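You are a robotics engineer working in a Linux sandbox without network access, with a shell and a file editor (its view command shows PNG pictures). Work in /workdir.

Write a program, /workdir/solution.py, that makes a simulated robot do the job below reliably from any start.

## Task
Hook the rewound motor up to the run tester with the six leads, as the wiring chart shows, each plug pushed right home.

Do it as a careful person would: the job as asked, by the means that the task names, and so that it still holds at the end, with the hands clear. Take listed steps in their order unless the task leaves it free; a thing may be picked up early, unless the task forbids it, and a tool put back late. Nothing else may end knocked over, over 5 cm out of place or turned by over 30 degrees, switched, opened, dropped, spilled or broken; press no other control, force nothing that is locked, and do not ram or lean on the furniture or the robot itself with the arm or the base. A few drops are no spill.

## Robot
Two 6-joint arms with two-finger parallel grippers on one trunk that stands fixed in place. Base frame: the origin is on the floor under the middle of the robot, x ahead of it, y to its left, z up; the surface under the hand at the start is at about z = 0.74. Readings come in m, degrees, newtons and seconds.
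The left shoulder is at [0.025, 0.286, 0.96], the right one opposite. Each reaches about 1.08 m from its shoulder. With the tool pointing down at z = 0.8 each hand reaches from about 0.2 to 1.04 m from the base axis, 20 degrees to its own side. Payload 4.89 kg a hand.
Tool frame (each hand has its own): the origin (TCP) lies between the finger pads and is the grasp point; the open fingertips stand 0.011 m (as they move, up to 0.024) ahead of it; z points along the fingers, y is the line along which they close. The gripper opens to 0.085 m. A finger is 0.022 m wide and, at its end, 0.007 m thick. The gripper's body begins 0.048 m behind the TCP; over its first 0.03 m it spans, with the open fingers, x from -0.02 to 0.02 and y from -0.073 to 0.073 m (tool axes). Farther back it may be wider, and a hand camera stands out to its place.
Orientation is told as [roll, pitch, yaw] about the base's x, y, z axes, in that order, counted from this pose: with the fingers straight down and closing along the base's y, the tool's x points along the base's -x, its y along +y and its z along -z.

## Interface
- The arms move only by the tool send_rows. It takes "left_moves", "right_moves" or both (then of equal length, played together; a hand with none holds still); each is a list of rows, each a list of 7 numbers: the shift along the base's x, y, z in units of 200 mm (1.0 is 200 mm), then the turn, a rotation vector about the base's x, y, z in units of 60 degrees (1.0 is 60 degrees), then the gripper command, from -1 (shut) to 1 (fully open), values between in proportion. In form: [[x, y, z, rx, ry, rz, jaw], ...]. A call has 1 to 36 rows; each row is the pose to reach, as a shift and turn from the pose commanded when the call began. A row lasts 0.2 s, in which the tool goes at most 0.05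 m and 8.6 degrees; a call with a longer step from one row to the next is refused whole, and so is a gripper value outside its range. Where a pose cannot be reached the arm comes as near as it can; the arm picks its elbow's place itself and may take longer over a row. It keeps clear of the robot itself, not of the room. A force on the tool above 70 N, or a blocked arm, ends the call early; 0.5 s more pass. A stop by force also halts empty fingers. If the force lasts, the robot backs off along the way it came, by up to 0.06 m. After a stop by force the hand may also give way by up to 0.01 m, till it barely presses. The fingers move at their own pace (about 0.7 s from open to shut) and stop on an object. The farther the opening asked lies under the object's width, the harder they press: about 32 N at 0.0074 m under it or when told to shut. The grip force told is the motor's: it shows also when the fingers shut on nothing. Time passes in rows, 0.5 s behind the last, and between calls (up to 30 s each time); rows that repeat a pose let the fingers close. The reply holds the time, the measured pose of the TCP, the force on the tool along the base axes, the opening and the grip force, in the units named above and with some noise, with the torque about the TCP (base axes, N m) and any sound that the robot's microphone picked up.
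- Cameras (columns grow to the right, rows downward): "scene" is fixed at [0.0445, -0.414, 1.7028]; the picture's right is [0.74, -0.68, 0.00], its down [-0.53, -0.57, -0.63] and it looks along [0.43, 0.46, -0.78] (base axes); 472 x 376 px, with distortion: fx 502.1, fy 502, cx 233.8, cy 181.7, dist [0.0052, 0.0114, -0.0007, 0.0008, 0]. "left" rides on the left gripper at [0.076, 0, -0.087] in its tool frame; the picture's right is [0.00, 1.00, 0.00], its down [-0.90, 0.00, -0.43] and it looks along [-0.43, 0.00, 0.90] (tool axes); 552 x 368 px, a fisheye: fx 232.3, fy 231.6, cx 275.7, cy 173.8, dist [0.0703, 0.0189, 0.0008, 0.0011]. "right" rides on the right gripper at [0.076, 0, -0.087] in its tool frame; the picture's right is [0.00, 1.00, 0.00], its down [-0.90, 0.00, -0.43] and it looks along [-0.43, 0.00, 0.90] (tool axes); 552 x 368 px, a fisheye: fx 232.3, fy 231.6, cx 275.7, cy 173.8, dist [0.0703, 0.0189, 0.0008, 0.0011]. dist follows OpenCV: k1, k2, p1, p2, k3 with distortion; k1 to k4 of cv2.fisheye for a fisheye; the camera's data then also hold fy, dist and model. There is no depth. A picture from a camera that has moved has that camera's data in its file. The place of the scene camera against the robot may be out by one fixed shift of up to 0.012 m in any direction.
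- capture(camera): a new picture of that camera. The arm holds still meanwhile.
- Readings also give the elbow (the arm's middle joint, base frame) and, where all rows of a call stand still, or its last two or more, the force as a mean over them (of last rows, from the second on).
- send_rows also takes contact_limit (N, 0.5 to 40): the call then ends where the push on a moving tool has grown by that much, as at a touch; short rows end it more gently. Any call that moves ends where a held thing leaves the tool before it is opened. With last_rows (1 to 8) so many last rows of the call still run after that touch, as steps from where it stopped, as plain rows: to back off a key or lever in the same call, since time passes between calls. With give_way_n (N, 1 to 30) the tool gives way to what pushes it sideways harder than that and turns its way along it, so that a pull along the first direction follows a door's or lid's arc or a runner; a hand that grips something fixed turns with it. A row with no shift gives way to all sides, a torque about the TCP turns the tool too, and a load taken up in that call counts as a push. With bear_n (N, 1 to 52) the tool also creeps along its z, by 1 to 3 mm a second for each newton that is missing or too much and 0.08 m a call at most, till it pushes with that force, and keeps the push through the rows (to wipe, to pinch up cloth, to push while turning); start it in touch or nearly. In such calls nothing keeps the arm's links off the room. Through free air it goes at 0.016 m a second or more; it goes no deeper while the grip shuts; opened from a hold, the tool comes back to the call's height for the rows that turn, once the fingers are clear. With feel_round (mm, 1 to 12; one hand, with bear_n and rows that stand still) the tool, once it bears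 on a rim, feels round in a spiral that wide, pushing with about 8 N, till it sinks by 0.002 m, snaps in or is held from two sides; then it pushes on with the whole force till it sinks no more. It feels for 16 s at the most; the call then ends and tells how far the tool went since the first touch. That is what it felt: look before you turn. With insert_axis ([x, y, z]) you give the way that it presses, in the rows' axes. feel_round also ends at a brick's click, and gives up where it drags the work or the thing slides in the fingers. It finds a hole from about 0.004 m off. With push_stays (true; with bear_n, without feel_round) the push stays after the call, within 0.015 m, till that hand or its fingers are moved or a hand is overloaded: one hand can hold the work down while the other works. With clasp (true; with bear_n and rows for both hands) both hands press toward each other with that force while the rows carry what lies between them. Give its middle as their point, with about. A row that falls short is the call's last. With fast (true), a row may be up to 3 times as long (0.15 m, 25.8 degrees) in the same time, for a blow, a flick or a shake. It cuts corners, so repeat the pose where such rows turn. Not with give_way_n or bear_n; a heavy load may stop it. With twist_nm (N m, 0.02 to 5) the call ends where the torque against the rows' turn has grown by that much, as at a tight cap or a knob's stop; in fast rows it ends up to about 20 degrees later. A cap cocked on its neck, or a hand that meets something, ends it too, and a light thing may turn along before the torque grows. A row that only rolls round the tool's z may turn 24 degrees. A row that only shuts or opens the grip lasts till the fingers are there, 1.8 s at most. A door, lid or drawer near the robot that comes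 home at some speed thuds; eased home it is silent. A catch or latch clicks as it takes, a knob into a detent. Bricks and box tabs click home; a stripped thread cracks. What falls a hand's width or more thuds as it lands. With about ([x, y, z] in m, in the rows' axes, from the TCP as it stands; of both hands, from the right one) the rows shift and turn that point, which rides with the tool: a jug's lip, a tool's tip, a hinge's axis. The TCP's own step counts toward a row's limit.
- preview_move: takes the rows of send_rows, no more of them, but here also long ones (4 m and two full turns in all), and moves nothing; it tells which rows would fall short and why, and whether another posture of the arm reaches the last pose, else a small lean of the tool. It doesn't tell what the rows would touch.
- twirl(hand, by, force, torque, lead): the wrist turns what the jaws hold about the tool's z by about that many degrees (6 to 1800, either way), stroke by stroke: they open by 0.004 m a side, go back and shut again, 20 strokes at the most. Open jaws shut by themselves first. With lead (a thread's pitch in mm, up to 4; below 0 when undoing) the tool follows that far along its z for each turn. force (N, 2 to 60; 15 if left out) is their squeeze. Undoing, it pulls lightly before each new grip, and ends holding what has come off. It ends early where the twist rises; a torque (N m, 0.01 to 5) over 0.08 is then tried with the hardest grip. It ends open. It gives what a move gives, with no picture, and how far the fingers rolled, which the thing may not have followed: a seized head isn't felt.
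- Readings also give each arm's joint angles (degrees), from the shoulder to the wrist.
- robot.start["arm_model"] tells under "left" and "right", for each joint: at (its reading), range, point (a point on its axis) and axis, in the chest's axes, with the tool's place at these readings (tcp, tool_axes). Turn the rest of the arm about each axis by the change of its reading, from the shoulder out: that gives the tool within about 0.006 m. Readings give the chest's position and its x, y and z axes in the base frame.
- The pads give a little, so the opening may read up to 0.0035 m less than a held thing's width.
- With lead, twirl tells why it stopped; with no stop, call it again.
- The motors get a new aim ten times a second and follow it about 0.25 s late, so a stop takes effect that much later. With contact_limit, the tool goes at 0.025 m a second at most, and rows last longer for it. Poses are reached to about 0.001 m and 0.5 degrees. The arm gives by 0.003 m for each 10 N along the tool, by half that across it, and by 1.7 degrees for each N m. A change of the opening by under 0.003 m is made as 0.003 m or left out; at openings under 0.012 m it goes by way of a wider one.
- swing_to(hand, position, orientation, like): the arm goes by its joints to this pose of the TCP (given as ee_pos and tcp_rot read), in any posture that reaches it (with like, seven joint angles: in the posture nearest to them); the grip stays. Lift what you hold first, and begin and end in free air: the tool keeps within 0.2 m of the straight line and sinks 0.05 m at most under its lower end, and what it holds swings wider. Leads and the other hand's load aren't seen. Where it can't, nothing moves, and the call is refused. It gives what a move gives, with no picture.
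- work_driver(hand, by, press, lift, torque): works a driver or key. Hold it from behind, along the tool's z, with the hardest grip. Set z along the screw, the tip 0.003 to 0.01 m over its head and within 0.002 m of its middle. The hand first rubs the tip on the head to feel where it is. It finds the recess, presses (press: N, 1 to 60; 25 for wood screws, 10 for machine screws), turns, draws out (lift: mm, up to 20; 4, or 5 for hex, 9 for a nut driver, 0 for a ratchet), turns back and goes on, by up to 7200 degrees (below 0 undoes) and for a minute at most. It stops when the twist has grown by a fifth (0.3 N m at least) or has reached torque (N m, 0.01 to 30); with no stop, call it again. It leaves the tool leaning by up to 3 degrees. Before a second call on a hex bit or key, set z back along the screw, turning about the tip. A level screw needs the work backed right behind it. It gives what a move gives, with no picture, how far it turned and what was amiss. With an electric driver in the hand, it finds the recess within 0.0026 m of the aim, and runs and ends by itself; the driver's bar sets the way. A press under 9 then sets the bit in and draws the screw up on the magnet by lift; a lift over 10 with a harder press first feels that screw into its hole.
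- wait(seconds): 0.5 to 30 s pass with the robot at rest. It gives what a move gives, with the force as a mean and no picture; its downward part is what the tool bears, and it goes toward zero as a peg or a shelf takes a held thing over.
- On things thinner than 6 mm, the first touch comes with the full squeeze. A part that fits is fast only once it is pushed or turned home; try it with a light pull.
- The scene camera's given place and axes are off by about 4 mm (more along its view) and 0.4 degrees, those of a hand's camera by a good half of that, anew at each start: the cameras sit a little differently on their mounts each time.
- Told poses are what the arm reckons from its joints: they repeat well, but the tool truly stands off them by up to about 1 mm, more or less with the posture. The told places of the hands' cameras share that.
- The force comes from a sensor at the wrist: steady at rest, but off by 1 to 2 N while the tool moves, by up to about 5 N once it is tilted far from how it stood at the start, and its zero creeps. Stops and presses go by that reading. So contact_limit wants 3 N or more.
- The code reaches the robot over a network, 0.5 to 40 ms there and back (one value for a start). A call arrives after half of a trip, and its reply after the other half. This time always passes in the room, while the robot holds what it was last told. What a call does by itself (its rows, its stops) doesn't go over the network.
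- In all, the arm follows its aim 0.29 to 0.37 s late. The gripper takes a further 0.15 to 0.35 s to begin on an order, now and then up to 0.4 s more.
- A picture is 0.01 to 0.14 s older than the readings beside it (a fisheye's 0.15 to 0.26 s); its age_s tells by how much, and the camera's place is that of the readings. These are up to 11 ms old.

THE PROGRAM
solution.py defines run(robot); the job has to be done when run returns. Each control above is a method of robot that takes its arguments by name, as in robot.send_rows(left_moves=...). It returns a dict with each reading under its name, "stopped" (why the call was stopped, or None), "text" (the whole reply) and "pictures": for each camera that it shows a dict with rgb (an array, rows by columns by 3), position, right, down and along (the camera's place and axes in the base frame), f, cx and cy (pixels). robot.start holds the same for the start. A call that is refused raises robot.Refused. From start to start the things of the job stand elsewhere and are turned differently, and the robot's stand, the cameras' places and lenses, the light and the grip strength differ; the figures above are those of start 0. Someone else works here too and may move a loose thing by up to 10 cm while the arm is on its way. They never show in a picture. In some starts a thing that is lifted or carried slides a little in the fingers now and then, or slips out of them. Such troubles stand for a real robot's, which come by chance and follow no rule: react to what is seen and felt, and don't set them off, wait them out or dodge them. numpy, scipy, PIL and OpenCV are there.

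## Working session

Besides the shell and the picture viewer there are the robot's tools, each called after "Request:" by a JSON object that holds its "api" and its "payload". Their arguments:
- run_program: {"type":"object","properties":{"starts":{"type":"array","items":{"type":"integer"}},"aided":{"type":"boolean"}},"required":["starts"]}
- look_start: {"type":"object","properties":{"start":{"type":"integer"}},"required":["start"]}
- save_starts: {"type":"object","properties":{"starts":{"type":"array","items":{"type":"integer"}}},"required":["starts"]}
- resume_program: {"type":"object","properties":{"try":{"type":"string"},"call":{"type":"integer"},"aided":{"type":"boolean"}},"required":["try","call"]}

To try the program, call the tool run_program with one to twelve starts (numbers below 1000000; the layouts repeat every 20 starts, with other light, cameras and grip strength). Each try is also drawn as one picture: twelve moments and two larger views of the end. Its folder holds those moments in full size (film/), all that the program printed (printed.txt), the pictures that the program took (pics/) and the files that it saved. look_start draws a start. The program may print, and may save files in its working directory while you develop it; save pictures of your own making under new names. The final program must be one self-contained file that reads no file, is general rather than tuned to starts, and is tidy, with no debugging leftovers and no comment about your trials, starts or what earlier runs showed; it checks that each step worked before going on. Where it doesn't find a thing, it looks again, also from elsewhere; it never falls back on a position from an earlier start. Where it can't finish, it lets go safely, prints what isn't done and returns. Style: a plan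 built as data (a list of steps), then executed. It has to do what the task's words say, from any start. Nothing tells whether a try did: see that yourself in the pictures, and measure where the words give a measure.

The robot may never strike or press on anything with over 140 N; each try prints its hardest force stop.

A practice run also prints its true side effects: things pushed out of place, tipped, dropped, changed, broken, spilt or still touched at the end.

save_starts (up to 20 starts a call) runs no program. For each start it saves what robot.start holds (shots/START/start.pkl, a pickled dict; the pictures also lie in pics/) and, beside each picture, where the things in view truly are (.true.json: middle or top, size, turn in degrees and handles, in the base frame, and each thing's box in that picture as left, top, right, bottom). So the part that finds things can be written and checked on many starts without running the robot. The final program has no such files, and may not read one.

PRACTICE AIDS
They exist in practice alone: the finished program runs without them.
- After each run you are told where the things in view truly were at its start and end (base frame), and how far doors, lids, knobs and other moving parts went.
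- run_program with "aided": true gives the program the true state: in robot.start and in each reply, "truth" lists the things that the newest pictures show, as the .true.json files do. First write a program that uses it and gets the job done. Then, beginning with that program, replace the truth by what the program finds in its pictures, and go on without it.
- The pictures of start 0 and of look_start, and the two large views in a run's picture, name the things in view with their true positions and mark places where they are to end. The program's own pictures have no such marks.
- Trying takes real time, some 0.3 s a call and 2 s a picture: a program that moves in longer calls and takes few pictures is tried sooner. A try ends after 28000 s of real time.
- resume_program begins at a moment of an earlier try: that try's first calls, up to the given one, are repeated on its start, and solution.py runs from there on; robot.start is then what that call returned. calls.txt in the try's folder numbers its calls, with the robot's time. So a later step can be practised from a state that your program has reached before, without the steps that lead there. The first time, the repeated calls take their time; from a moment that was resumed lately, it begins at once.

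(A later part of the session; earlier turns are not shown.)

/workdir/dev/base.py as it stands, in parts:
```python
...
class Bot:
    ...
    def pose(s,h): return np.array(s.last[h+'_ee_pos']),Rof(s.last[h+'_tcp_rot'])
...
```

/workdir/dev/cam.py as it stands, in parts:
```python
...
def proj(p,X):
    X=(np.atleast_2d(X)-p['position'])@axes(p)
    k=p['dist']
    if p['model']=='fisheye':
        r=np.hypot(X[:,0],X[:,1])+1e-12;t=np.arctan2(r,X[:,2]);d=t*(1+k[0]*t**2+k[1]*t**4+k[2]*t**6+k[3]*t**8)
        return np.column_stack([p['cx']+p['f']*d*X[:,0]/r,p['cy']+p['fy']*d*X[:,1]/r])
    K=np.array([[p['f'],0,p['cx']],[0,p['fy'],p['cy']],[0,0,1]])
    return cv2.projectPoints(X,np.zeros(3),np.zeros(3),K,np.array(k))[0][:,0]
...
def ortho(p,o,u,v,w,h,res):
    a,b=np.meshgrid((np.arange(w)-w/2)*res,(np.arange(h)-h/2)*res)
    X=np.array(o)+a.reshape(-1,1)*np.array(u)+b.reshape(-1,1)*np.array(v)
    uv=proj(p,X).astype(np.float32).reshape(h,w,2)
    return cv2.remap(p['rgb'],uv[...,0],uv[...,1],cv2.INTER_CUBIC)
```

Request:
{"api": "run_program", "payload": {"starts": [0,1,2,3,4,5,6,7,8,9,10,11]}}

```text
start 0: the program ran to its end; ended at 8 s after 12 calls; force stops 0; side effects: none; picture: runs/006_start0/film.png
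truly, at the start (base frame, m): red lead middle [0.454, -0.227, 0.743]; red plug middle [0.393, -0.089, 0.746], turned 16.0 degrees; red plug middle [0.431, -0.077, 0.746], turned -165.0 degrees; yellow lead middle [0.382, 0.259, 0.743]; yellow plug middle [0.337, 0.118, 0.746], turned 34.0 degrees; yellow plug middle [0.316, 0.122, 0.746], turned 164.0 degrees; blue lead middle [0.61, -0.378, 0.742]; blue plug middle [0.46, -0.392, 0.746], turned -93.0 degrees; blue plug middle [0.461, -0.352, 0.746], turned 89.0 degrees; green lead middle [0.406, 0.149, 0.743]; green plug middle [0.455, 0.005, 0.746], turned 10.0 degrees; green plug middle [0.416, 0.001, 0.746], turned 9.0 degrees; white lead middle [0.399, -0.128, 0.742]; white plug middle [0.322, 0.002, 0.746], turned -157.0 degrees; white plug middle [0.358, 0.018, 0.746], turned 25.0 degrees; white lead middle [0.478, 0.408, 0.742]
truly, at the end (base frame, m): red lead middle [0.454, -0.227, 0.743]; red plug middle [0.393, -0.089, 0.746], turned 16.0 degrees; red plug middle [0.431, -0.077, 0.746], turned -165.0 degrees; yellow lead middle [0.382, 0.259, 0.743]; yellow plug middle [0.337, 0.118, 0.746], turned 34.0 degrees; yellow plug middle [0.316, 0.122, 0.746], turned 164.0 degrees; blue lead middle [0.61, -0.378, 0.742]; blue plug middle [0.46, -0.392, 0.746], turned -93.0 degrees; blue plug middle [0.461, -0.352, 0.746], turned 89.0 degrees; green lead middle [0.406, 0.149, 0.743]; green plug middle [0.455, 0.005, 0.746], turned 10.0 degrees; green plug middle [0.416, 0.001, 0.746], turned 9.0 degrees; white lead middle [0.399, -0.128, 0.742]; white plug middle [0.322, 0.002, 0.746], turned -157.0 degrees; white plug middle [0.358, 0.018, 0.746], turned 25.0 degrees; white lead middle [0.478, 0.408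, 0.742]
[2s t=None] cap 001_left keys=4
[3s t=None] cap 002_right keys=4
[6s t=None] cap 003_left keys=4
[6s t=None] cap 004_right keys=4
[9s t=None] cap 005_left keys=4
[10s t=None] cap 006_right keys=4

start 1: the program ran to its end; ended at 8 s after 12 calls; force stops 0; side effects: none; picture: runs/006_start1/film.png
truly, at the start (base frame, m): red lead middle [0.537, -0.189, 0.742]; red plug middle [0.558, -0.043, 0.746], turned 174.0 degrees; red plug middle [0.597, -0.047, 0.746], turned -14.0 degrees; yellow lead middle [0.479, 0.18, 0.742]; yellow plug middle [0.515, 0.033, 0.746], turned 6.0 degrees; yellow plug middle [0.476, 0.029, 0.746], turned -173.0 degrees; blue lead middle [0.788, -0.326, 0.742]; blue plug middle [0.674, -0.426, 0.746], turned -57.0 degrees; blue plug middle [0.652, -0.393, 0.746], turned 124.0 degrees; green lead middle [0.598, 0.223, 0.742]; green plug middle [0.591, 0.073, 0.746], turned -11.0 degrees; green plug middle [0.551, 0.08, 0.746], turned 170.0 degrees; white lead middle [0.536, -0.231, 0.744]; white plug middle [0.46, -0.098, 0.746], turned -156.0 degrees; white plug middle [0.49, -0.092, 0.746], turned -156.0 degrees; white lead middle [0.765, 0.404, 0.742]
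truly, at the end (base frame, m): red lead middle [0.537, -0.189, 0.742]; red plug middle [0.558, -0.043, 0.746], turned 174.0 degrees; red plug middle [0.597, -0.047, 0.746], turned -14.0 degrees; yellow lead middle [0.479, 0.18, 0.742]; yellow plug middle [0.515, 0.033, 0.746], turned 6.0 degrees; yellow plug middle [0.476, 0.029, 0.746], turned -173.0 degrees; blue lead middle [0.788, -0.326, 0.742]; blue plug middle [0.674, -0.426, 0.746], turned -57.0 degrees; blue plug middle [0.652, -0.393, 0.746], turned 124.0 degrees; green lead middle [0.598, 0.223, 0.742]; green plug middle [0.591, 0.073, 0.746], turned -11.0 degrees; green plug middle [0.551, 0.08, 0.746], turned 170.0 degrees; white lead middle [0.536, -0.231, 0.744]; white plug middle [0.46, -0.098, 0.746], turned -156.0 degrees; white plug middle [0.49, -0.092, 0.746], turned -156.0 degrees; white lead middle [0.765, 0.404, 0.742]
[3s t=None] cap 001_left keys=4
[4s t=None] cap 002_right keys=4
[7s t=None] cap 003_left keys=4
[7s t=None] cap 004_right keys=4
[11s t=None] cap 005_left keys=4
[12s t=None] cap 006_right keys=4

start 2: the program ran to its end; ended at 8 s after 12 calls; force stops 0; side effects: none; picture: runs/006_start2/film.png
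truly, at the start (base frame, m): red lead middle [0.52, -0.223, 0.742]; red plug middle [0.509, -0.072, 0.746], turned 176.0 degrees; red plug middle [0.549, -0.075, 0.746], turned -2.0 degrees; yellow lead middle [0.449, 0.16, 0.742]; yellow plug middle [0.463, 0.01, 0.746], turned -2.0 degrees; yellow plug middle [0.422, 0.01, 0.746], turned -5.0 degrees; blue lead middle [0.718, -0.419, 0.742]; blue plug middle [0.591, -0.502, 0.746], turned -65.0 degrees; blue plug middle [0.574, -0.466, 0.746], turned 116.0 degrees; green lead middle [0.498, 0.213, 0.743]; green plug middle [0.535, 0.061, 0.746], turned -171.0 degrees; green plug middle [0.496, 0.069, 0.746], turned -175.0 degrees; white lead middle [0.366, -0.254, 0.727]; white plug middle [0.392, -0.107, 0.746], turned -22.0 degrees; white plug middle [0.43, -0.122, 0.746], turned -22.0 degrees; white lead middle [0.74, 0.282, 0.742]
truly, at the end (base frame, m): red lead middle [0.52, -0.223, 0.742]; red plug middle [0.509, -0.072, 0.746], turned 176.0 degrees; red plug middle [0.549, -0.075, 0.746], turned -2.0 degrees; yellow lead middle [0.449, 0.16, 0.742]; yellow plug middle [0.463, 0.01, 0.746], turned -2.0 degrees; yellow plug middle [0.422, 0.01, 0.746], turned -5.0 degrees; blue lead middle [0.718, -0.419, 0.742]; blue plug middle [0.591, -0.502, 0.746], turned -65.0 degrees; blue plug middle [0.574, -0.466, 0.746], turned 116.0 degrees; green lead middle [0.498, 0.213, 0.743]; green plug middle [0.535, 0.061, 0.746], turned -171.0 degrees; green plug middle [0.496, 0.069, 0.746], turned -175.0 degrees; white lead middle [0.366, -0.254, 0.727]; white plug middle [0.392, -0.107, 0.746], turned -22.0 degrees; white plug middle [0.43, -0.122, 0.746], turned -22.0 degrees; white lead middle [0.74, 0.282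, 0.742]
[3s t=None] cap 001_left keys=4
[4s t=None] cap 002_right keys=4
[6s t=None] cap 003_left keys=4
[7s t=None] cap 004_right keys=4
[10s t=None] cap 005_left keys=4
[11s t=None] cap 006_right keys=4

start 3: the program ran to its end; ended at 10 s after 12 calls; force stops 0; side effects: none; picture: runs/006_start3/film.png
truly, at the start (base frame, m): red lead middle [0.516, -0.193, 0.744]; red plug middle [0.506, -0.071, 0.746], turned -149.0 degrees; red plug middle [0.54, -0.05, 0.746], turned -150.0 degrees; yellow lead middle [0.428, 0.245, 0.742]; yellow plug middle [0.454, 0.096, 0.746], turned 2.0 degrees; yellow plug middle [0.414, 0.094, 0.746], turned -177.0 degrees; blue lead middle [0.587, -0.379, 0.742]; blue plug middle [0.44, -0.412, 0.746], turned -84.0 degrees; blue plug middle [0.437, -0.373, 0.746], turned 86.0 degrees; green lead middle [0.574, 0.176, 0.742]; green plug middle [0.541, 0.029, 0.746], turned -20.0 degrees; green plug middle [0.504, 0.042, 0.746], turned 161.0 degrees; white lead middle [0.541, -0.284, 0.744]; white plug middle [0.434, -0.175, 0.746], turned -146.0 degrees; white plug middle [0.466, -0.154, 0.746], turned -96.0 degrees; white lead middle [0.664, 0.448, 0.742]
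truly, at the end (base frame, m): red lead middle [0.516, -0.193, 0.744]; red plug middle [0.506, -0.071, 0.746], turned -149.0 degrees; red plug middle [0.54, -0.05, 0.746], turned -150.0 degrees; yellow lead middle [0.428, 0.245, 0.742]; yellow plug middle [0.454, 0.096, 0.746], turned 2.0 degrees; yellow plug middle [0.414, 0.094, 0.746], turned -177.0 degrees; blue lead middle [0.587, -0.379, 0.742]; blue plug middle [0.44, -0.412, 0.746], turned -84.0 degrees; blue plug middle [0.437, -0.373, 0.746], turned 86.0 degrees; green lead middle [0.574, 0.176, 0.742]; green plug middle [0.541, 0.029, 0.746], turned -20.0 degrees; green plug middle [0.504, 0.042, 0.746], turned 161.0 degrees; white lead middle [0.541, -0.284, 0.744]; white plug middle [0.434, -0.175, 0.746], turned -146.0 degrees; white plug middle [0.466, -0.154, 0.746], turned -96.0 degrees; white lead middle [0.664, 0.448, 0.742]
[3s t=None] cap 001_left keys=4
[4s t=None] cap 002_right keys=4
[8s t=None] cap 003_left keys=4
[8s t=None] cap 004_right keys=4
[12s t=None] cap 005_left keys=4
[13s t=None] cap 006_right keys=4

start 4: the program ran to its end; ended at 7 s after 12 calls; force stops 0; side effects: none; picture: runs/006_start4/film.png
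truly, at the start (base frame, m): red lead middle [0.509, -0.188, 0.742]; red plug middle [0.496, -0.038, 0.746], turned 177.0 degrees; red plug middle [0.536, -0.04, 0.746], turned -2.0 degrees; yellow lead middle [0.54, 0.387, 0.742]; yellow plug middle [0.558, 0.237, 0.746], turned -1.0 degrees; yellow plug middle [0.518, 0.237, 0.746], turned -180.0 degrees; blue lead middle [0.713, -0.33, 0.742]; blue plug middle [0.568, -0.286, 0.746], turned -115.0 degrees; blue plug middle [0.585, -0.249, 0.746], turned 66.0 degrees; green lead middle [0.492, 0.217, 0.742]; green plug middle [0.545, 0.075, 0.746], turned 13.0 degrees; green plug middle [0.506, 0.067, 0.746], turned -166.0 degrees; white lead middle [0.458, -0.012, 0.742]; white plug middle [0.41, 0.125, 0.746], turned -156.0 degrees; white plug middle [0.447, 0.141, 0.746], turned 25.0 degrees; white lead middle [0.727, 0.544, 0.742]
truly, at the end (base frame, m): red lead middle [0.509, -0.188, 0.742]; red plug middle [0.496, -0.038, 0.746], turned 177.0 degrees; red plug middle [0.536, -0.04, 0.746], turned -2.0 degrees; yellow lead middle [0.54, 0.387, 0.742]; yellow plug middle [0.558, 0.237, 0.746], turned -1.0 degrees; yellow plug middle [0.518, 0.237, 0.746], turned -180.0 degrees; blue lead middle [0.713, -0.33, 0.742]; blue plug middle [0.568, -0.286, 0.746], turned -115.0 degrees; blue plug middle [0.585, -0.249, 0.746], turned 66.0 degrees; green lead middle [0.492, 0.217, 0.742]; green plug middle [0.545, 0.075, 0.746], turned 13.0 degrees; green plug middle [0.506, 0.067, 0.746], turned -166.0 degrees; white lead middle [0.458, -0.012, 0.742]; white plug middle [0.41, 0.125, 0.746], turned -156.0 degrees; white plug middle [0.447, 0.141, 0.746], turned 25.0 degrees; white lead middle [0.727, 0.544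, 0.742]
[3s t=None] cap 001_left keys=4
[3s t=None] cap 002_right keys=4
[6s t=None] cap 003_left keys=4
[6s t=None] cap 004_right keys=4
[9s t=None] cap 005_left keys=4
[10s t=None] cap 006_right keys=4

start 5: the program ran to its end; ended at 8 s after 12 calls; force stops 0; side effects: none; picture: runs/006_start5/film.png
truly, at the start (base frame, m): red lead middle [0.527, -0.291, 0.742]; red plug middle [0.51, -0.141, 0.746], turned 179.0 degrees; red plug middle [0.55, -0.142, 0.746], turned 0.0 degrees; yellow lead middle [0.33, 0.14, 0.74]; yellow plug middle [0.403, 0.008, 0.746], turned 22.0 degrees; yellow plug middle [0.365, -0.007, 0.746], turned 22.0 degrees; blue lead middle [0.65, -0.452, 0.742]; blue plug middle [0.5, -0.462, 0.746], turned -94.0 degrees; blue plug middle [0.502, -0.423, 0.746], turned 87.0 degrees; green lead middle [0.518, 0.148, 0.742]; green plug middle [0.507, -0.003, 0.746], turned -12.0 degrees; green plug middle [0.468, 0.005, 0.746], turned 169.0 degrees; white lead middle [0.395, -0.236, 0.742]; white plug middle [0.384, -0.085, 0.746], turned 176.0 degrees; white plug middle [0.424, -0.088, 0.746], turned -3.0 degrees; white lead middle [0.563, 0.371, 0.742]
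truly, at the end (base frame, m): red lead middle [0.527, -0.291, 0.742]; red plug middle [0.51, -0.141, 0.746], turned 179.0 degrees; red plug middle [0.55, -0.142, 0.746], turned 0.0 degrees; yellow lead middle [0.33, 0.14, 0.74]; yellow plug middle [0.403, 0.008, 0.746], turned 22.0 degrees; yellow plug middle [0.365, -0.007, 0.746], turned 22.0 degrees; blue lead middle [0.65, -0.452, 0.742]; blue plug middle [0.5, -0.462, 0.746], turned -94.0 degrees; blue plug middle [0.502, -0.423, 0.746], turned 87.0 degrees; green lead middle [0.518, 0.148, 0.742]; green plug middle [0.507, -0.003, 0.746], turned -12.0 degrees; green plug middle [0.468, 0.005, 0.746], turned 169.0 degrees; white lead middle [0.395, -0.236, 0.742]; white plug middle [0.384, -0.085, 0.746], turned 176.0 degrees; white plug middle [0.424, -0.088, 0.746], turned -3.0 degrees; white lead middle [0.563, 0.371, 0.742]
[2s t=None] cap 001_left keys=4
[3s t=None] cap 002_right keys=4
[5s t=None] cap 003_left keys=4
[5s t=None] cap 004_right keys=4
[7s t=None] cap 005_left keys=4
[8s t=None] cap 006_right keys=4

start 6: the program ran to its end; ended at 7 s after 12 calls; force stops 0; side effects: none; picture: runs/006_start6/film.png
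truly, at the start (base frame, m): red lead middle [0.503, -0.219, 0.742]; red plug middle [0.553, -0.077, 0.746], turned 152.0 degrees; red plug middle [0.59, -0.094, 0.746], turned -28.0 degrees; yellow lead middle [0.519, 0.238, 0.745]; yellow plug middle [0.517, 0.09, 0.746], turned -7.0 degrees; yellow plug middle [0.477, 0.094, 0.746], turned 174.0 degrees; blue lead middle [0.656, -0.372, 0.742]; blue plug middle [0.515, -0.428, 0.746], turned -76.0 degrees; blue plug middle [0.506, -0.39, 0.746], turned 105.0 degrees; green lead middle [0.433, 0.125, 0.742]; green plug middle [0.504, -0.008, 0.746], turned 20.0 degrees; green plug middle [0.466, -0.022, 0.746], turned -159.0 degrees; white lead middle [0.41, -0.269, 0.742]; white plug middle [0.427, -0.116, 0.746], turned 169.0 degrees; white plug middle [0.464, -0.132, 0.746], turned -17.0 degrees; white lead middle [0.664, 0.43, 0.742]
truly, at the end (base frame, m): red lead middle [0.503, -0.219, 0.742]; red plug middle [0.553, -0.077, 0.746], turned 152.0 degrees; red plug middle [0.59, -0.094, 0.746], turned -28.0 degrees; yellow lead middle [0.519, 0.238, 0.745]; yellow plug middle [0.517, 0.09, 0.746], turned -7.0 degrees; yellow plug middle [0.477, 0.094, 0.746], turned 174.0 degrees; blue lead middle [0.656, -0.372, 0.742]; blue plug middle [0.515, -0.428, 0.746], turned -76.0 degrees; blue plug middle [0.506, -0.39, 0.746], turned 105.0 degrees; green lead middle [0.433, 0.125, 0.742]; green plug middle [0.504, -0.008, 0.746], turned 20.0 degrees; green plug middle [0.466, -0.022, 0.746], turned -159.0 degrees; white lead middle [0.41, -0.269, 0.742]; white plug middle [0.427, -0.116, 0.746], turned 169.0 degrees; white plug middle [0.464, -0.132, 0.746], turned -17.0 degrees; white lead middle [0.664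, 0.43, 0.742]
[3s t=None] cap 001_left keys=4
[4s t=None] cap 002_right keys=4
[6s t=None] cap 003_left keys=4
[7s t=None] cap 004_right keys=4
[10s t=None] cap 005_left keys=4
[11s t=None] cap 006_right keys=4

start 7: the program ran to its end; ended at 8 s after 12 calls; force stops 0; side effects: none; picture: runs/006_start7/film.png
truly, at the start (base frame, m): red lead middle [0.421, -0.33, 0.742]; red plug middle [0.437, -0.189, 0.746], turned -178.0 degrees; red plug middle [0.477, -0.187, 0.746], turned 4.0 degrees; yellow lead middle [0.343, 0.251, 0.742]; yellow plug middle [0.346, 0.103, 0.746], turned -7.0 degrees; yellow plug middle [0.305, 0.102, 0.746], turned -92.0 degrees; blue lead middle [0.596, -0.341, 0.742]; blue plug middle [0.452, -0.388, 0.746], turned -80.0 degrees; blue plug middle [0.445, -0.348, 0.746], turned 101.0 degrees; green lead middle [0.392, 0.171, 0.742]; green plug middle [0.407, 0.017, 0.746], turned 1.0 degrees; green plug middle [0.368, 0.027, 0.746], turned 1.0 degrees; white lead middle [0.365, -0.242, 0.742]; white plug middle [0.329, -0.1, 0.746], turned -162.0 degrees; white plug middle [0.367, -0.088, 0.746], turned 19.0 degrees; white lead middle [0.633, 0.397, 0.742]
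truly, at the end (base frame, m): red lead middle [0.421, -0.33, 0.742]; red plug middle [0.437, -0.189, 0.746], turned -178.0 degrees; red plug middle [0.477, -0.187, 0.746], turned 4.0 degrees; yellow lead middle [0.343, 0.251, 0.742]; yellow plug middle [0.346, 0.103, 0.746], turned -7.0 degrees; yellow plug middle [0.305, 0.102, 0.746], turned -92.0 degrees; blue lead middle [0.596, -0.341, 0.742]; blue plug middle [0.452, -0.388, 0.746], turned -80.0 degrees; blue plug middle [0.445, -0.348, 0.746], turned 101.0 degrees; green lead middle [0.392, 0.171, 0.742]; green plug middle [0.407, 0.017, 0.746], turned 1.0 degrees; green plug middle [0.368, 0.027, 0.746], turned 1.0 degrees; white lead middle [0.365, -0.242, 0.742]; white plug middle [0.329, -0.1, 0.746], turned -162.0 degrees; white plug middle [0.367, -0.088, 0.746], turned 19.0 degrees; white lead middle [0.633, 0.397, 0.742]
[3s t=None] cap 001_left keys=4
[4s t=None] cap 002_right keys=4
[7s t=None] cap 003_left keys=4
[7s t=None] cap 004_right keys=4
[10s t=None] cap 005_left keys=4
[11s t=None] cap 006_right keys=4

start 8: the program ran to its end; ended at 8 s after 12 calls; force stops 0; side effects: none; picture: runs/006_start8/film.png
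truly, at the start (base frame, m): red lead middle [0.522, -0.146, 0.742]; red plug middle [0.498, 0.004, 0.746], turned -179.0 degrees; red plug middle [0.538, 0.005, 0.746], turned 3.0 degrees; yellow lead middle [0.471, 0.312, 0.742]; yellow plug middle [0.466, 0.162, 0.746], turned -7.0 degrees; yellow plug middle [0.426, 0.166, 0.746], turned 169.0 degrees; blue lead middle [0.583, -0.268, 0.742]; blue plug middle [0.448, -0.336, 0.746], turned -71.0 degrees; blue plug middle [0.435, -0.299, 0.746], turned 109.0 degrees; green lead middle [0.527, 0.248, 0.742]; green plug middle [0.538, 0.097, 0.746], turned -1.0 degrees; green plug middle [0.5, 0.1, 0.746], turned -7.0 degrees; white lead middle [0.368, -0.177, 0.732]; white plug middle [0.433, -0.041, 0.746], turned -36.0 degrees; white plug middle [0.465, -0.065, 0.746], turned -36.0 degrees; white lead middle [0.613, 0.489, 0.742]
truly, at the end (base frame, m): red lead middle [0.522, -0.146, 0.742]; red plug middle [0.498, 0.004, 0.746], turned -179.0 degrees; red plug middle [0.538, 0.005, 0.746], turned 3.0 degrees; yellow lead middle [0.471, 0.312, 0.742]; yellow plug middle [0.466, 0.162, 0.746], turned -7.0 degrees; yellow plug middle [0.426, 0.166, 0.746], turned 169.0 degrees; blue lead middle [0.583, -0.268, 0.742]; blue plug middle [0.448, -0.336, 0.746], turned -71.0 degrees; blue plug middle [0.435, -0.299, 0.746], turned 109.0 degrees; green lead middle [0.527, 0.248, 0.742]; green plug middle [0.538, 0.097, 0.746], turned -1.0 degrees; green plug middle [0.5, 0.1, 0.746], turned -7.0 degrees; white lead middle [0.368, -0.177, 0.732]; white plug middle [0.433, -0.041, 0.746], turned -36.0 degrees; white plug middle [0.465, -0.065, 0.746], turned -36.0 degrees; white lead middle [0.613, 0.489,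 0.742]
[2s t=None] cap 001_left keys=4
[3s t=None] cap 002_right keys=4
[5s t=None] cap 003_left keys=4
[5s t=None] cap 004_right keys=4
[7s t=None] cap 005_left keys=4
[8s t=None] cap 006_right keys=4

start 9: the program ran to its end; ended at 8 s after 12 calls; force stops 0; side effects: none; picture: runs/006_start9/film.png
truly, at the start (base frame, m): red lead middle [0.39, -0.232, 0.742]; red plug middle [0.417, -0.084, 0.746], turned 162.0 degrees; red plug middle [0.455, -0.096, 0.746], turned -17.0 degrees; yellow lead middle [0.264, 0.22, 0.73]; yellow plug middle [0.342, 0.095, 0.746], turned 27.0 degrees; yellow plug middle [0.305, 0.076, 0.746], turned 27.0 degrees; blue lead middle [0.616, -0.359, 0.742]; blue plug middle [0.466, -0.342, 0.746], turned -104.0 degrees; blue plug middle [0.476, -0.303, 0.746], turned 77.0 degrees; green lead middle [0.465, 0.154, 0.742]; green plug middle [0.465, 0.003, 0.746], turned -31.0 degrees; green plug middle [0.431, 0.023, 0.746], turned 150.0 degrees; white lead middle [0.281, -0.243, 0.74]; white plug middle [0.312, -0.095, 0.746], turned -20.0 degrees; white plug middle [0.35, -0.108, 0.746], turned -20.0 degrees; white lead middle [0.531, 0.388, 0.742]
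truly, at the end (base frame, m): red lead middle [0.39, -0.232, 0.742]; red plug middle [0.417, -0.084, 0.746], turned 162.0 degrees; red plug middle [0.455, -0.096, 0.746], turned -17.0 degrees; yellow lead middle [0.264, 0.22, 0.73]; yellow plug middle [0.342, 0.095, 0.746], turned 27.0 degrees; yellow plug middle [0.305, 0.076, 0.746], turned 27.0 degrees; blue lead middle [0.616, -0.359, 0.742]; blue plug middle [0.466, -0.342, 0.746], turned -104.0 degrees; blue plug middle [0.476, -0.303, 0.746], turned 77.0 degrees; green lead middle [0.465, 0.154, 0.742]; green plug middle [0.465, 0.003, 0.746], turned -31.0 degrees; green plug middle [0.431, 0.023, 0.746], turned 150.0 degrees; white lead middle [0.281, -0.243, 0.74]; white plug middle [0.312, -0.095, 0.746], turned -20.0 degrees; white plug middle [0.35, -0.108, 0.746], turned -20.0 degrees; white lead middle [0.531, 0.388, 0.742]
[2s t=None] cap 001_left keys=4
[3s t=None] cap 002_right keys=4
[5s t=None] cap 003_left keys=4
[5s t=None] cap 004_right keys=4
[8s t=None] cap 005_left keys=4
[8s t=None] cap 006_right keys=4

start 10: the program ran to its end; ended at 7 s after 12 calls; force stops 0; side effects: none; picture: runs/006_start10/film.png
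truly, at the start (base frame, m): red lead middle [0.688, -0.221, 0.742]; red plug middle [0.633, -0.08, 0.746], turned -167.0 degrees; red plug middle [0.672, -0.071, 0.746], turned 14.0 degrees; yellow lead middle [0.491, 0.253, 0.742]; yellow plug middle [0.549, 0.113, 0.746], turned 16.0 degrees; yellow plug middle [0.511, 0.103, 0.746], turned 16.0 degrees; blue lead middle [0.69, -0.441, 0.742]; blue plug middle [0.552, -0.378, 0.746], turned -122.0 degrees; blue plug middle [0.573, -0.344, 0.746], turned 59.0 degrees; green lead middle [0.67, 0.26, 0.742]; green plug middle [0.653, 0.11, 0.746], turned -14.0 degrees; green plug middle [0.614, 0.12, 0.746], turned 167.0 degrees; white lead middle [0.608, -0.123, 0.742]; white plug middle [0.574, 0.024, 0.746], turned -175.0 degrees; white plug middle [0.614, 0.028, 0.746], turned 6.0 degrees; white lead middle [0.872, 0.49, 0.742]
truly, at the end (base frame, m): red lead middle [0.688, -0.221, 0.742]; red plug middle [0.633, -0.08, 0.746], turned -167.0 degrees; red plug middle [0.672, -0.071, 0.746], turned 14.0 degrees; yellow lead middle [0.491, 0.253, 0.742]; yellow plug middle [0.549, 0.113, 0.746], turned 16.0 degrees; yellow plug middle [0.511, 0.103, 0.746], turned 16.0 degrees; blue lead middle [0.69, -0.441, 0.742]; blue plug middle [0.552, -0.378, 0.746], turned -122.0 degrees; blue plug middle [0.573, -0.344, 0.746], turned 59.0 degrees; green lead middle [0.67, 0.26, 0.742]; green plug middle [0.653, 0.11, 0.746], turned -14.0 degrees; green plug middle [0.614, 0.12, 0.746], turned 167.0 degrees; white lead middle [0.608, -0.123, 0.742]; white plug middle [0.574, 0.024, 0.746], turned -175.0 degrees; white plug middle [0.614, 0.028, 0.746], turned 6.0 degrees; white lead middle [0.872, 0.49, 0.742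]
[3s t=None] cap 001_left keys=4
[3s t=None] cap 002_right keys=4
[6s t=None] cap 003_left keys=4
[7s t=None] cap 004_right keys=4
[10s t=None] cap 005_left keys=4
[11s t=None] cap 006_right keys=4

start 11: the program ran to its end; ended at 8 s after 12 calls; force stops 0; side effects: none; picture: runs/006_start11/film.png
truly, at the start (base frame, m): red lead middle [0.516, -0.144, 0.744]; red plug middle [0.549, 0.004, 0.746], turned -24.0 degrees; red plug middle [0.584, -0.011, 0.746], turned -169.0 degrees; yellow lead middle [0.498, 0.361, 0.742]; yellow plug middle [0.5, 0.21, 0.746], turned -7.0 degrees; yellow plug middle [0.46, 0.215, 0.746], turned 174.0 degrees; blue lead middle [0.71, -0.302, 0.742]; blue plug middle [0.564, -0.34, 0.746], turned -83.0 degrees; blue plug middle [0.559, -0.3, 0.746], turned 98.0 degrees; green lead middle [0.62, 0.279, 0.742]; green plug middle [0.644, 0.13, 0.746], turned 1.0 degrees; green plug middle [0.604, 0.128, 0.746], turned -178.0 degrees; white lead middle [0.518, -0.045, 0.743]; white plug middle [0.477, 0.086, 0.746], turned -7.0 degrees; white plug middle [0.516, 0.116, 0.746], turned -172.0 degrees; white lead middle [0.749, 0.535, 0.742]
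truly, at the end (base frame, m): red lead middle [0.516, -0.144, 0.744]; red plug middle [0.549, 0.004, 0.746], turned -24.0 degrees; red plug middle [0.584, -0.011, 0.746], turned -169.0 degrees; yellow lead middle [0.498, 0.361, 0.742]; yellow plug middle [0.5, 0.21, 0.746], turned -7.0 degrees; yellow plug middle [0.46, 0.215, 0.746], turned 174.0 degrees; blue lead middle [0.71, -0.302, 0.742]; blue plug middle [0.564, -0.34, 0.746], turned -83.0 degrees; blue plug middle [0.559, -0.3, 0.746], turned 98.0 degrees; green lead middle [0.62, 0.279, 0.742]; green plug middle [0.644, 0.13, 0.746], turned 1.0 degrees; green plug middle [0.604, 0.128, 0.746], turned -178.0 degrees; white lead middle [0.518, -0.045, 0.743]; white plug middle [0.477, 0.086, 0.746], turned -7.0 degrees; white plug middle [0.516, 0.116, 0.746], turned -172.0 degrees; white lead middle [0.749, 0.535, 0.742]
[2s t=None] cap 001_left keys=4
[3s t=None] cap 002_right keys=4
[5s t=None] cap 003_left keys=4
[5s t=None] cap 004_right keys=4
[7s t=None] cap 005_left keys=4
[8s t=None] cap 006_right keys=4
```

```bash
cd /workdir; ls -ld --time-style=full-iso runs/*
```

```text
drwxr-xr-x 4 agent agent 4096 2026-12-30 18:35:19.847480552 +0000 runs/002_start0
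drwxr-xr-x 4 agent agent 4096 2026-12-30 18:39:21.051490725 +0000 runs/003_start0
drwxr-xr-x 4 agent agent 4096 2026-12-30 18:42:34.675498892 +0000 runs/004_start0
drwxr-xr-x 4 agent agent 4096 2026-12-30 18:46:16.051508229 +0000 runs/005_start0
drwxr-xr-x 4 agent agent 4096 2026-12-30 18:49:10.643515593 +0000 runs/006_start0
drwxr-xr-x 4 agent agent 4096 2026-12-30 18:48:43.099514431 +0000 runs/006_start1
drwxr-xr-x 4 agent agent 4096 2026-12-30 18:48:43.415514445 +0000 runs/006_start10
drwxr-xr-x 4 agent agent 4096 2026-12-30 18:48:58.155515066 +0000 runs/006_start11
drwxr-xr-x 4 agent agent 4096 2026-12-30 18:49:14.703515764 +0000 runs/006_start2
drwxr-xr-x 4 agent agent 4096 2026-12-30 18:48:45.335514526 +0000 runs/006_start3
drwxr-xr-x 4 agent agent 4096 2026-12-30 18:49:13.071515696 +0000 runs/006_start4
drwxr-xr-x 4 agent agent 4096 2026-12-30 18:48:56.651515003 +0000 runs/006_start5
drwxr-xr-x 4 agent agent 4096 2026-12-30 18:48:42.539514408 +0000 runs/006_start6
drwxr-xr-x 4 agent agent 4096 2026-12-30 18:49:14.595515760 +0000 runs/006_start7
drwxr-xr-x 4 agent agent 4096 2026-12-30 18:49:00.291515157 +0000 runs/006_start8
drwxr-xr-x 4 agent agent 4096 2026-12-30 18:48:58.539515083 +0000 runs/006_start9
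```

```bash
cd /workdir
cat > tmp/a.py <<'E'
import sys;sys.path.insert(0,'dev')
from cam import *
W=[]
for s in (3,6,10,11):
  row=[]
  for n in('001_left','002_right'):
    p=pickle.load(open(f'runs/006_start{s}/c_{n}.pkl','rb'))['pic']
    row.append(ortho(p,[.55,0.2 if 'left' in n else -.2,.746],[0,-1,0],[-1,0,0],800,480,.00125))
  W.append(np.hstack(row))
cv2.imwrite('tmp/m.png',np.vstack(W)[:,:,::-1])
E
python3 tmp/a.py
```

```text
(no output)
```

View /workdir/tmp/m.png

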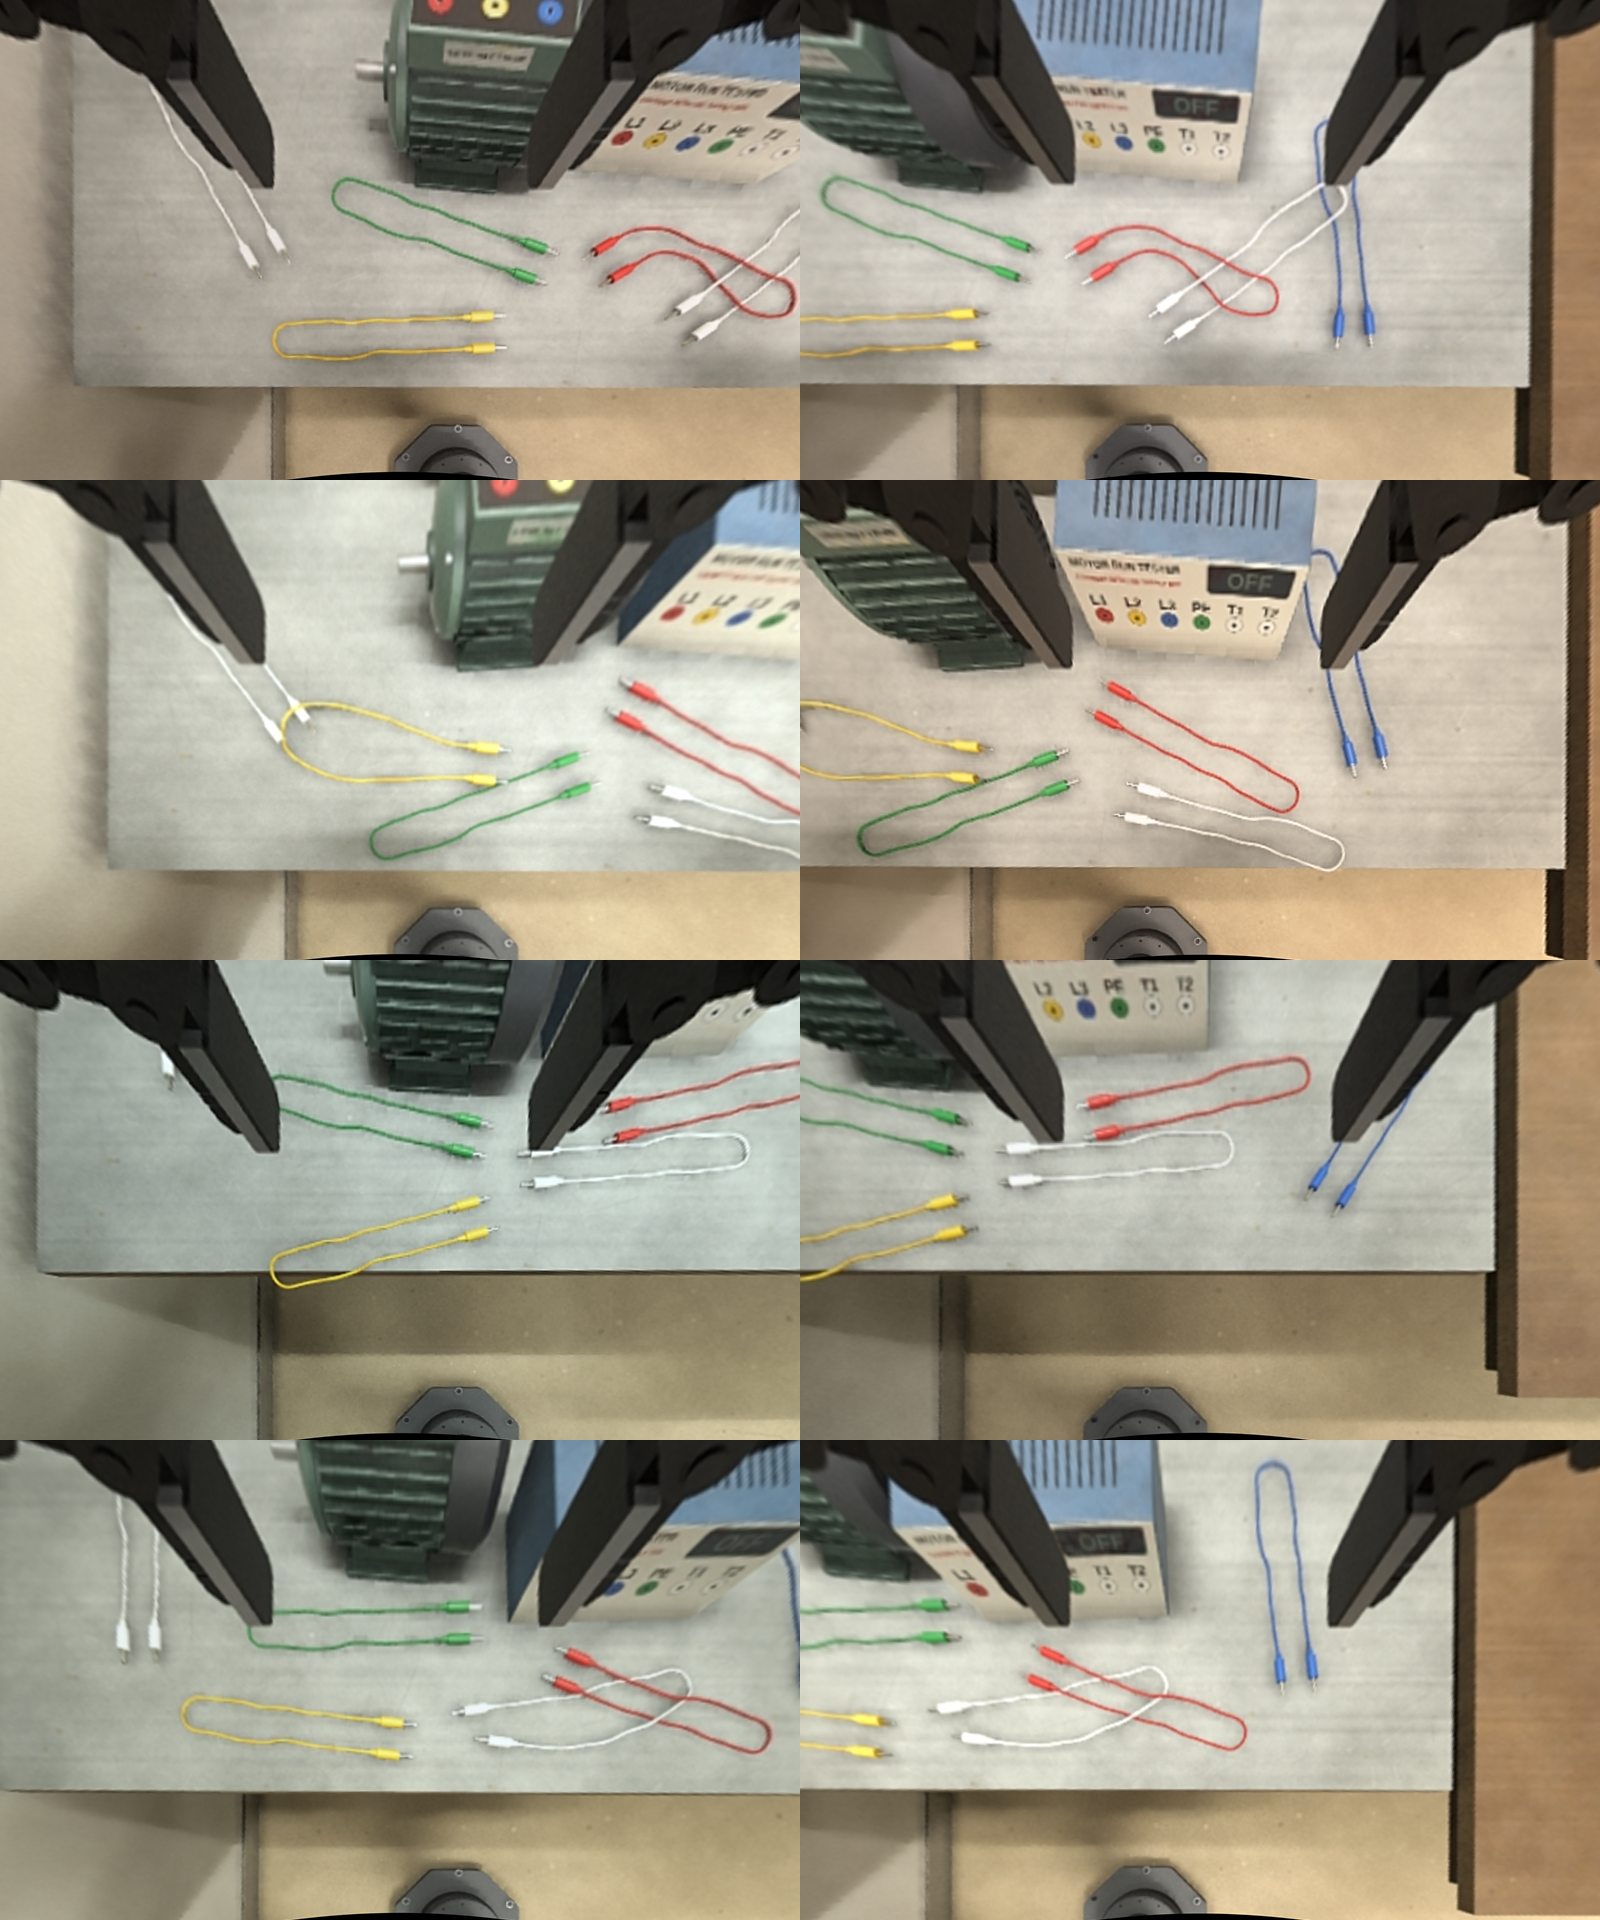

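```bash
cd /workdir; cat > tmp/a.py <<'E'
import sys;sys.path.insert(0,'dev')
from cam import *
from collections import defaultdict
np.set_printoptions(precision=2,suppress=True)
D=defaultdict(list)
for s in range(12):
  T={}
  for c in ['scene','left','right']:
    for t in json.load(open(f'shots/{s}/pics/000_{c}.true.json'))['things']:
        if 'plug' in t['name']:T[tuple(t['centre'])]=t['name'].split()[0]
  for n in('005_left','006_right'):
    p=pickle.load(open(f'runs/006_start{s}/c_{n}.pkl','rb'))['pic']
    for c,k in T.items():
        uv=proj(p,c)[0]
        if not(60<uv[0]<490 and 10<uv[1]<190):continue
        o=ortho(p,c,[0,-1,0],[-1,0,0],60,60,.001).astype(float)
        bg=np.median(o.reshape(-1,3),0);m=np.median(o[27:33,27:33].reshape(-1,3),0)
        D[k].append(m/bg);D['bg'].append(bg)
for k,v in D.items():print(k,len(v),np.percentile(v,[0,5,50,95,100],axis=0).tolist().__repr__() and np.percentile(v,[0,5,50,95,100],axis=0).round(2).tolist())
E
python3 tmp/a.py
```

```text
red 4 [[0.95, 0.43, 0.4], [0.96, 0.43, 0.4], [1.1, 0.45, 0.42], [1.21, 0.5, 0.48], [1.22, 0.51, 0.49]]
bg 46 [[102.0, 105.0, 102.0], [113.0, 116.0, 107.0], [155.5, 154.0, 145.5], [193.75, 192.25, 189.0], [196.0, 196.0, 192.0]]
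yellow 18 [[1.25, 1.08, 0.34], [1.26, 1.09, 0.35], [1.42, 1.29, 0.41], [1.67, 1.37, 0.57], [1.7, 1.41, 0.69]]
green 6 [[0.45, 0.86, 0.53], [0.45, 0.86, 0.53], [0.46, 0.91, 0.55], [0.49, 0.98, 0.57], [0.5, 0.99, 0.58]]
white 18 [[1.17, 1.15, 1.15], [1.28, 1.28, 1.26], [1.48, 1.44, 1.44], [1.65, 1.67, 1.68], [1.71, 1.67, 1.72]]
```

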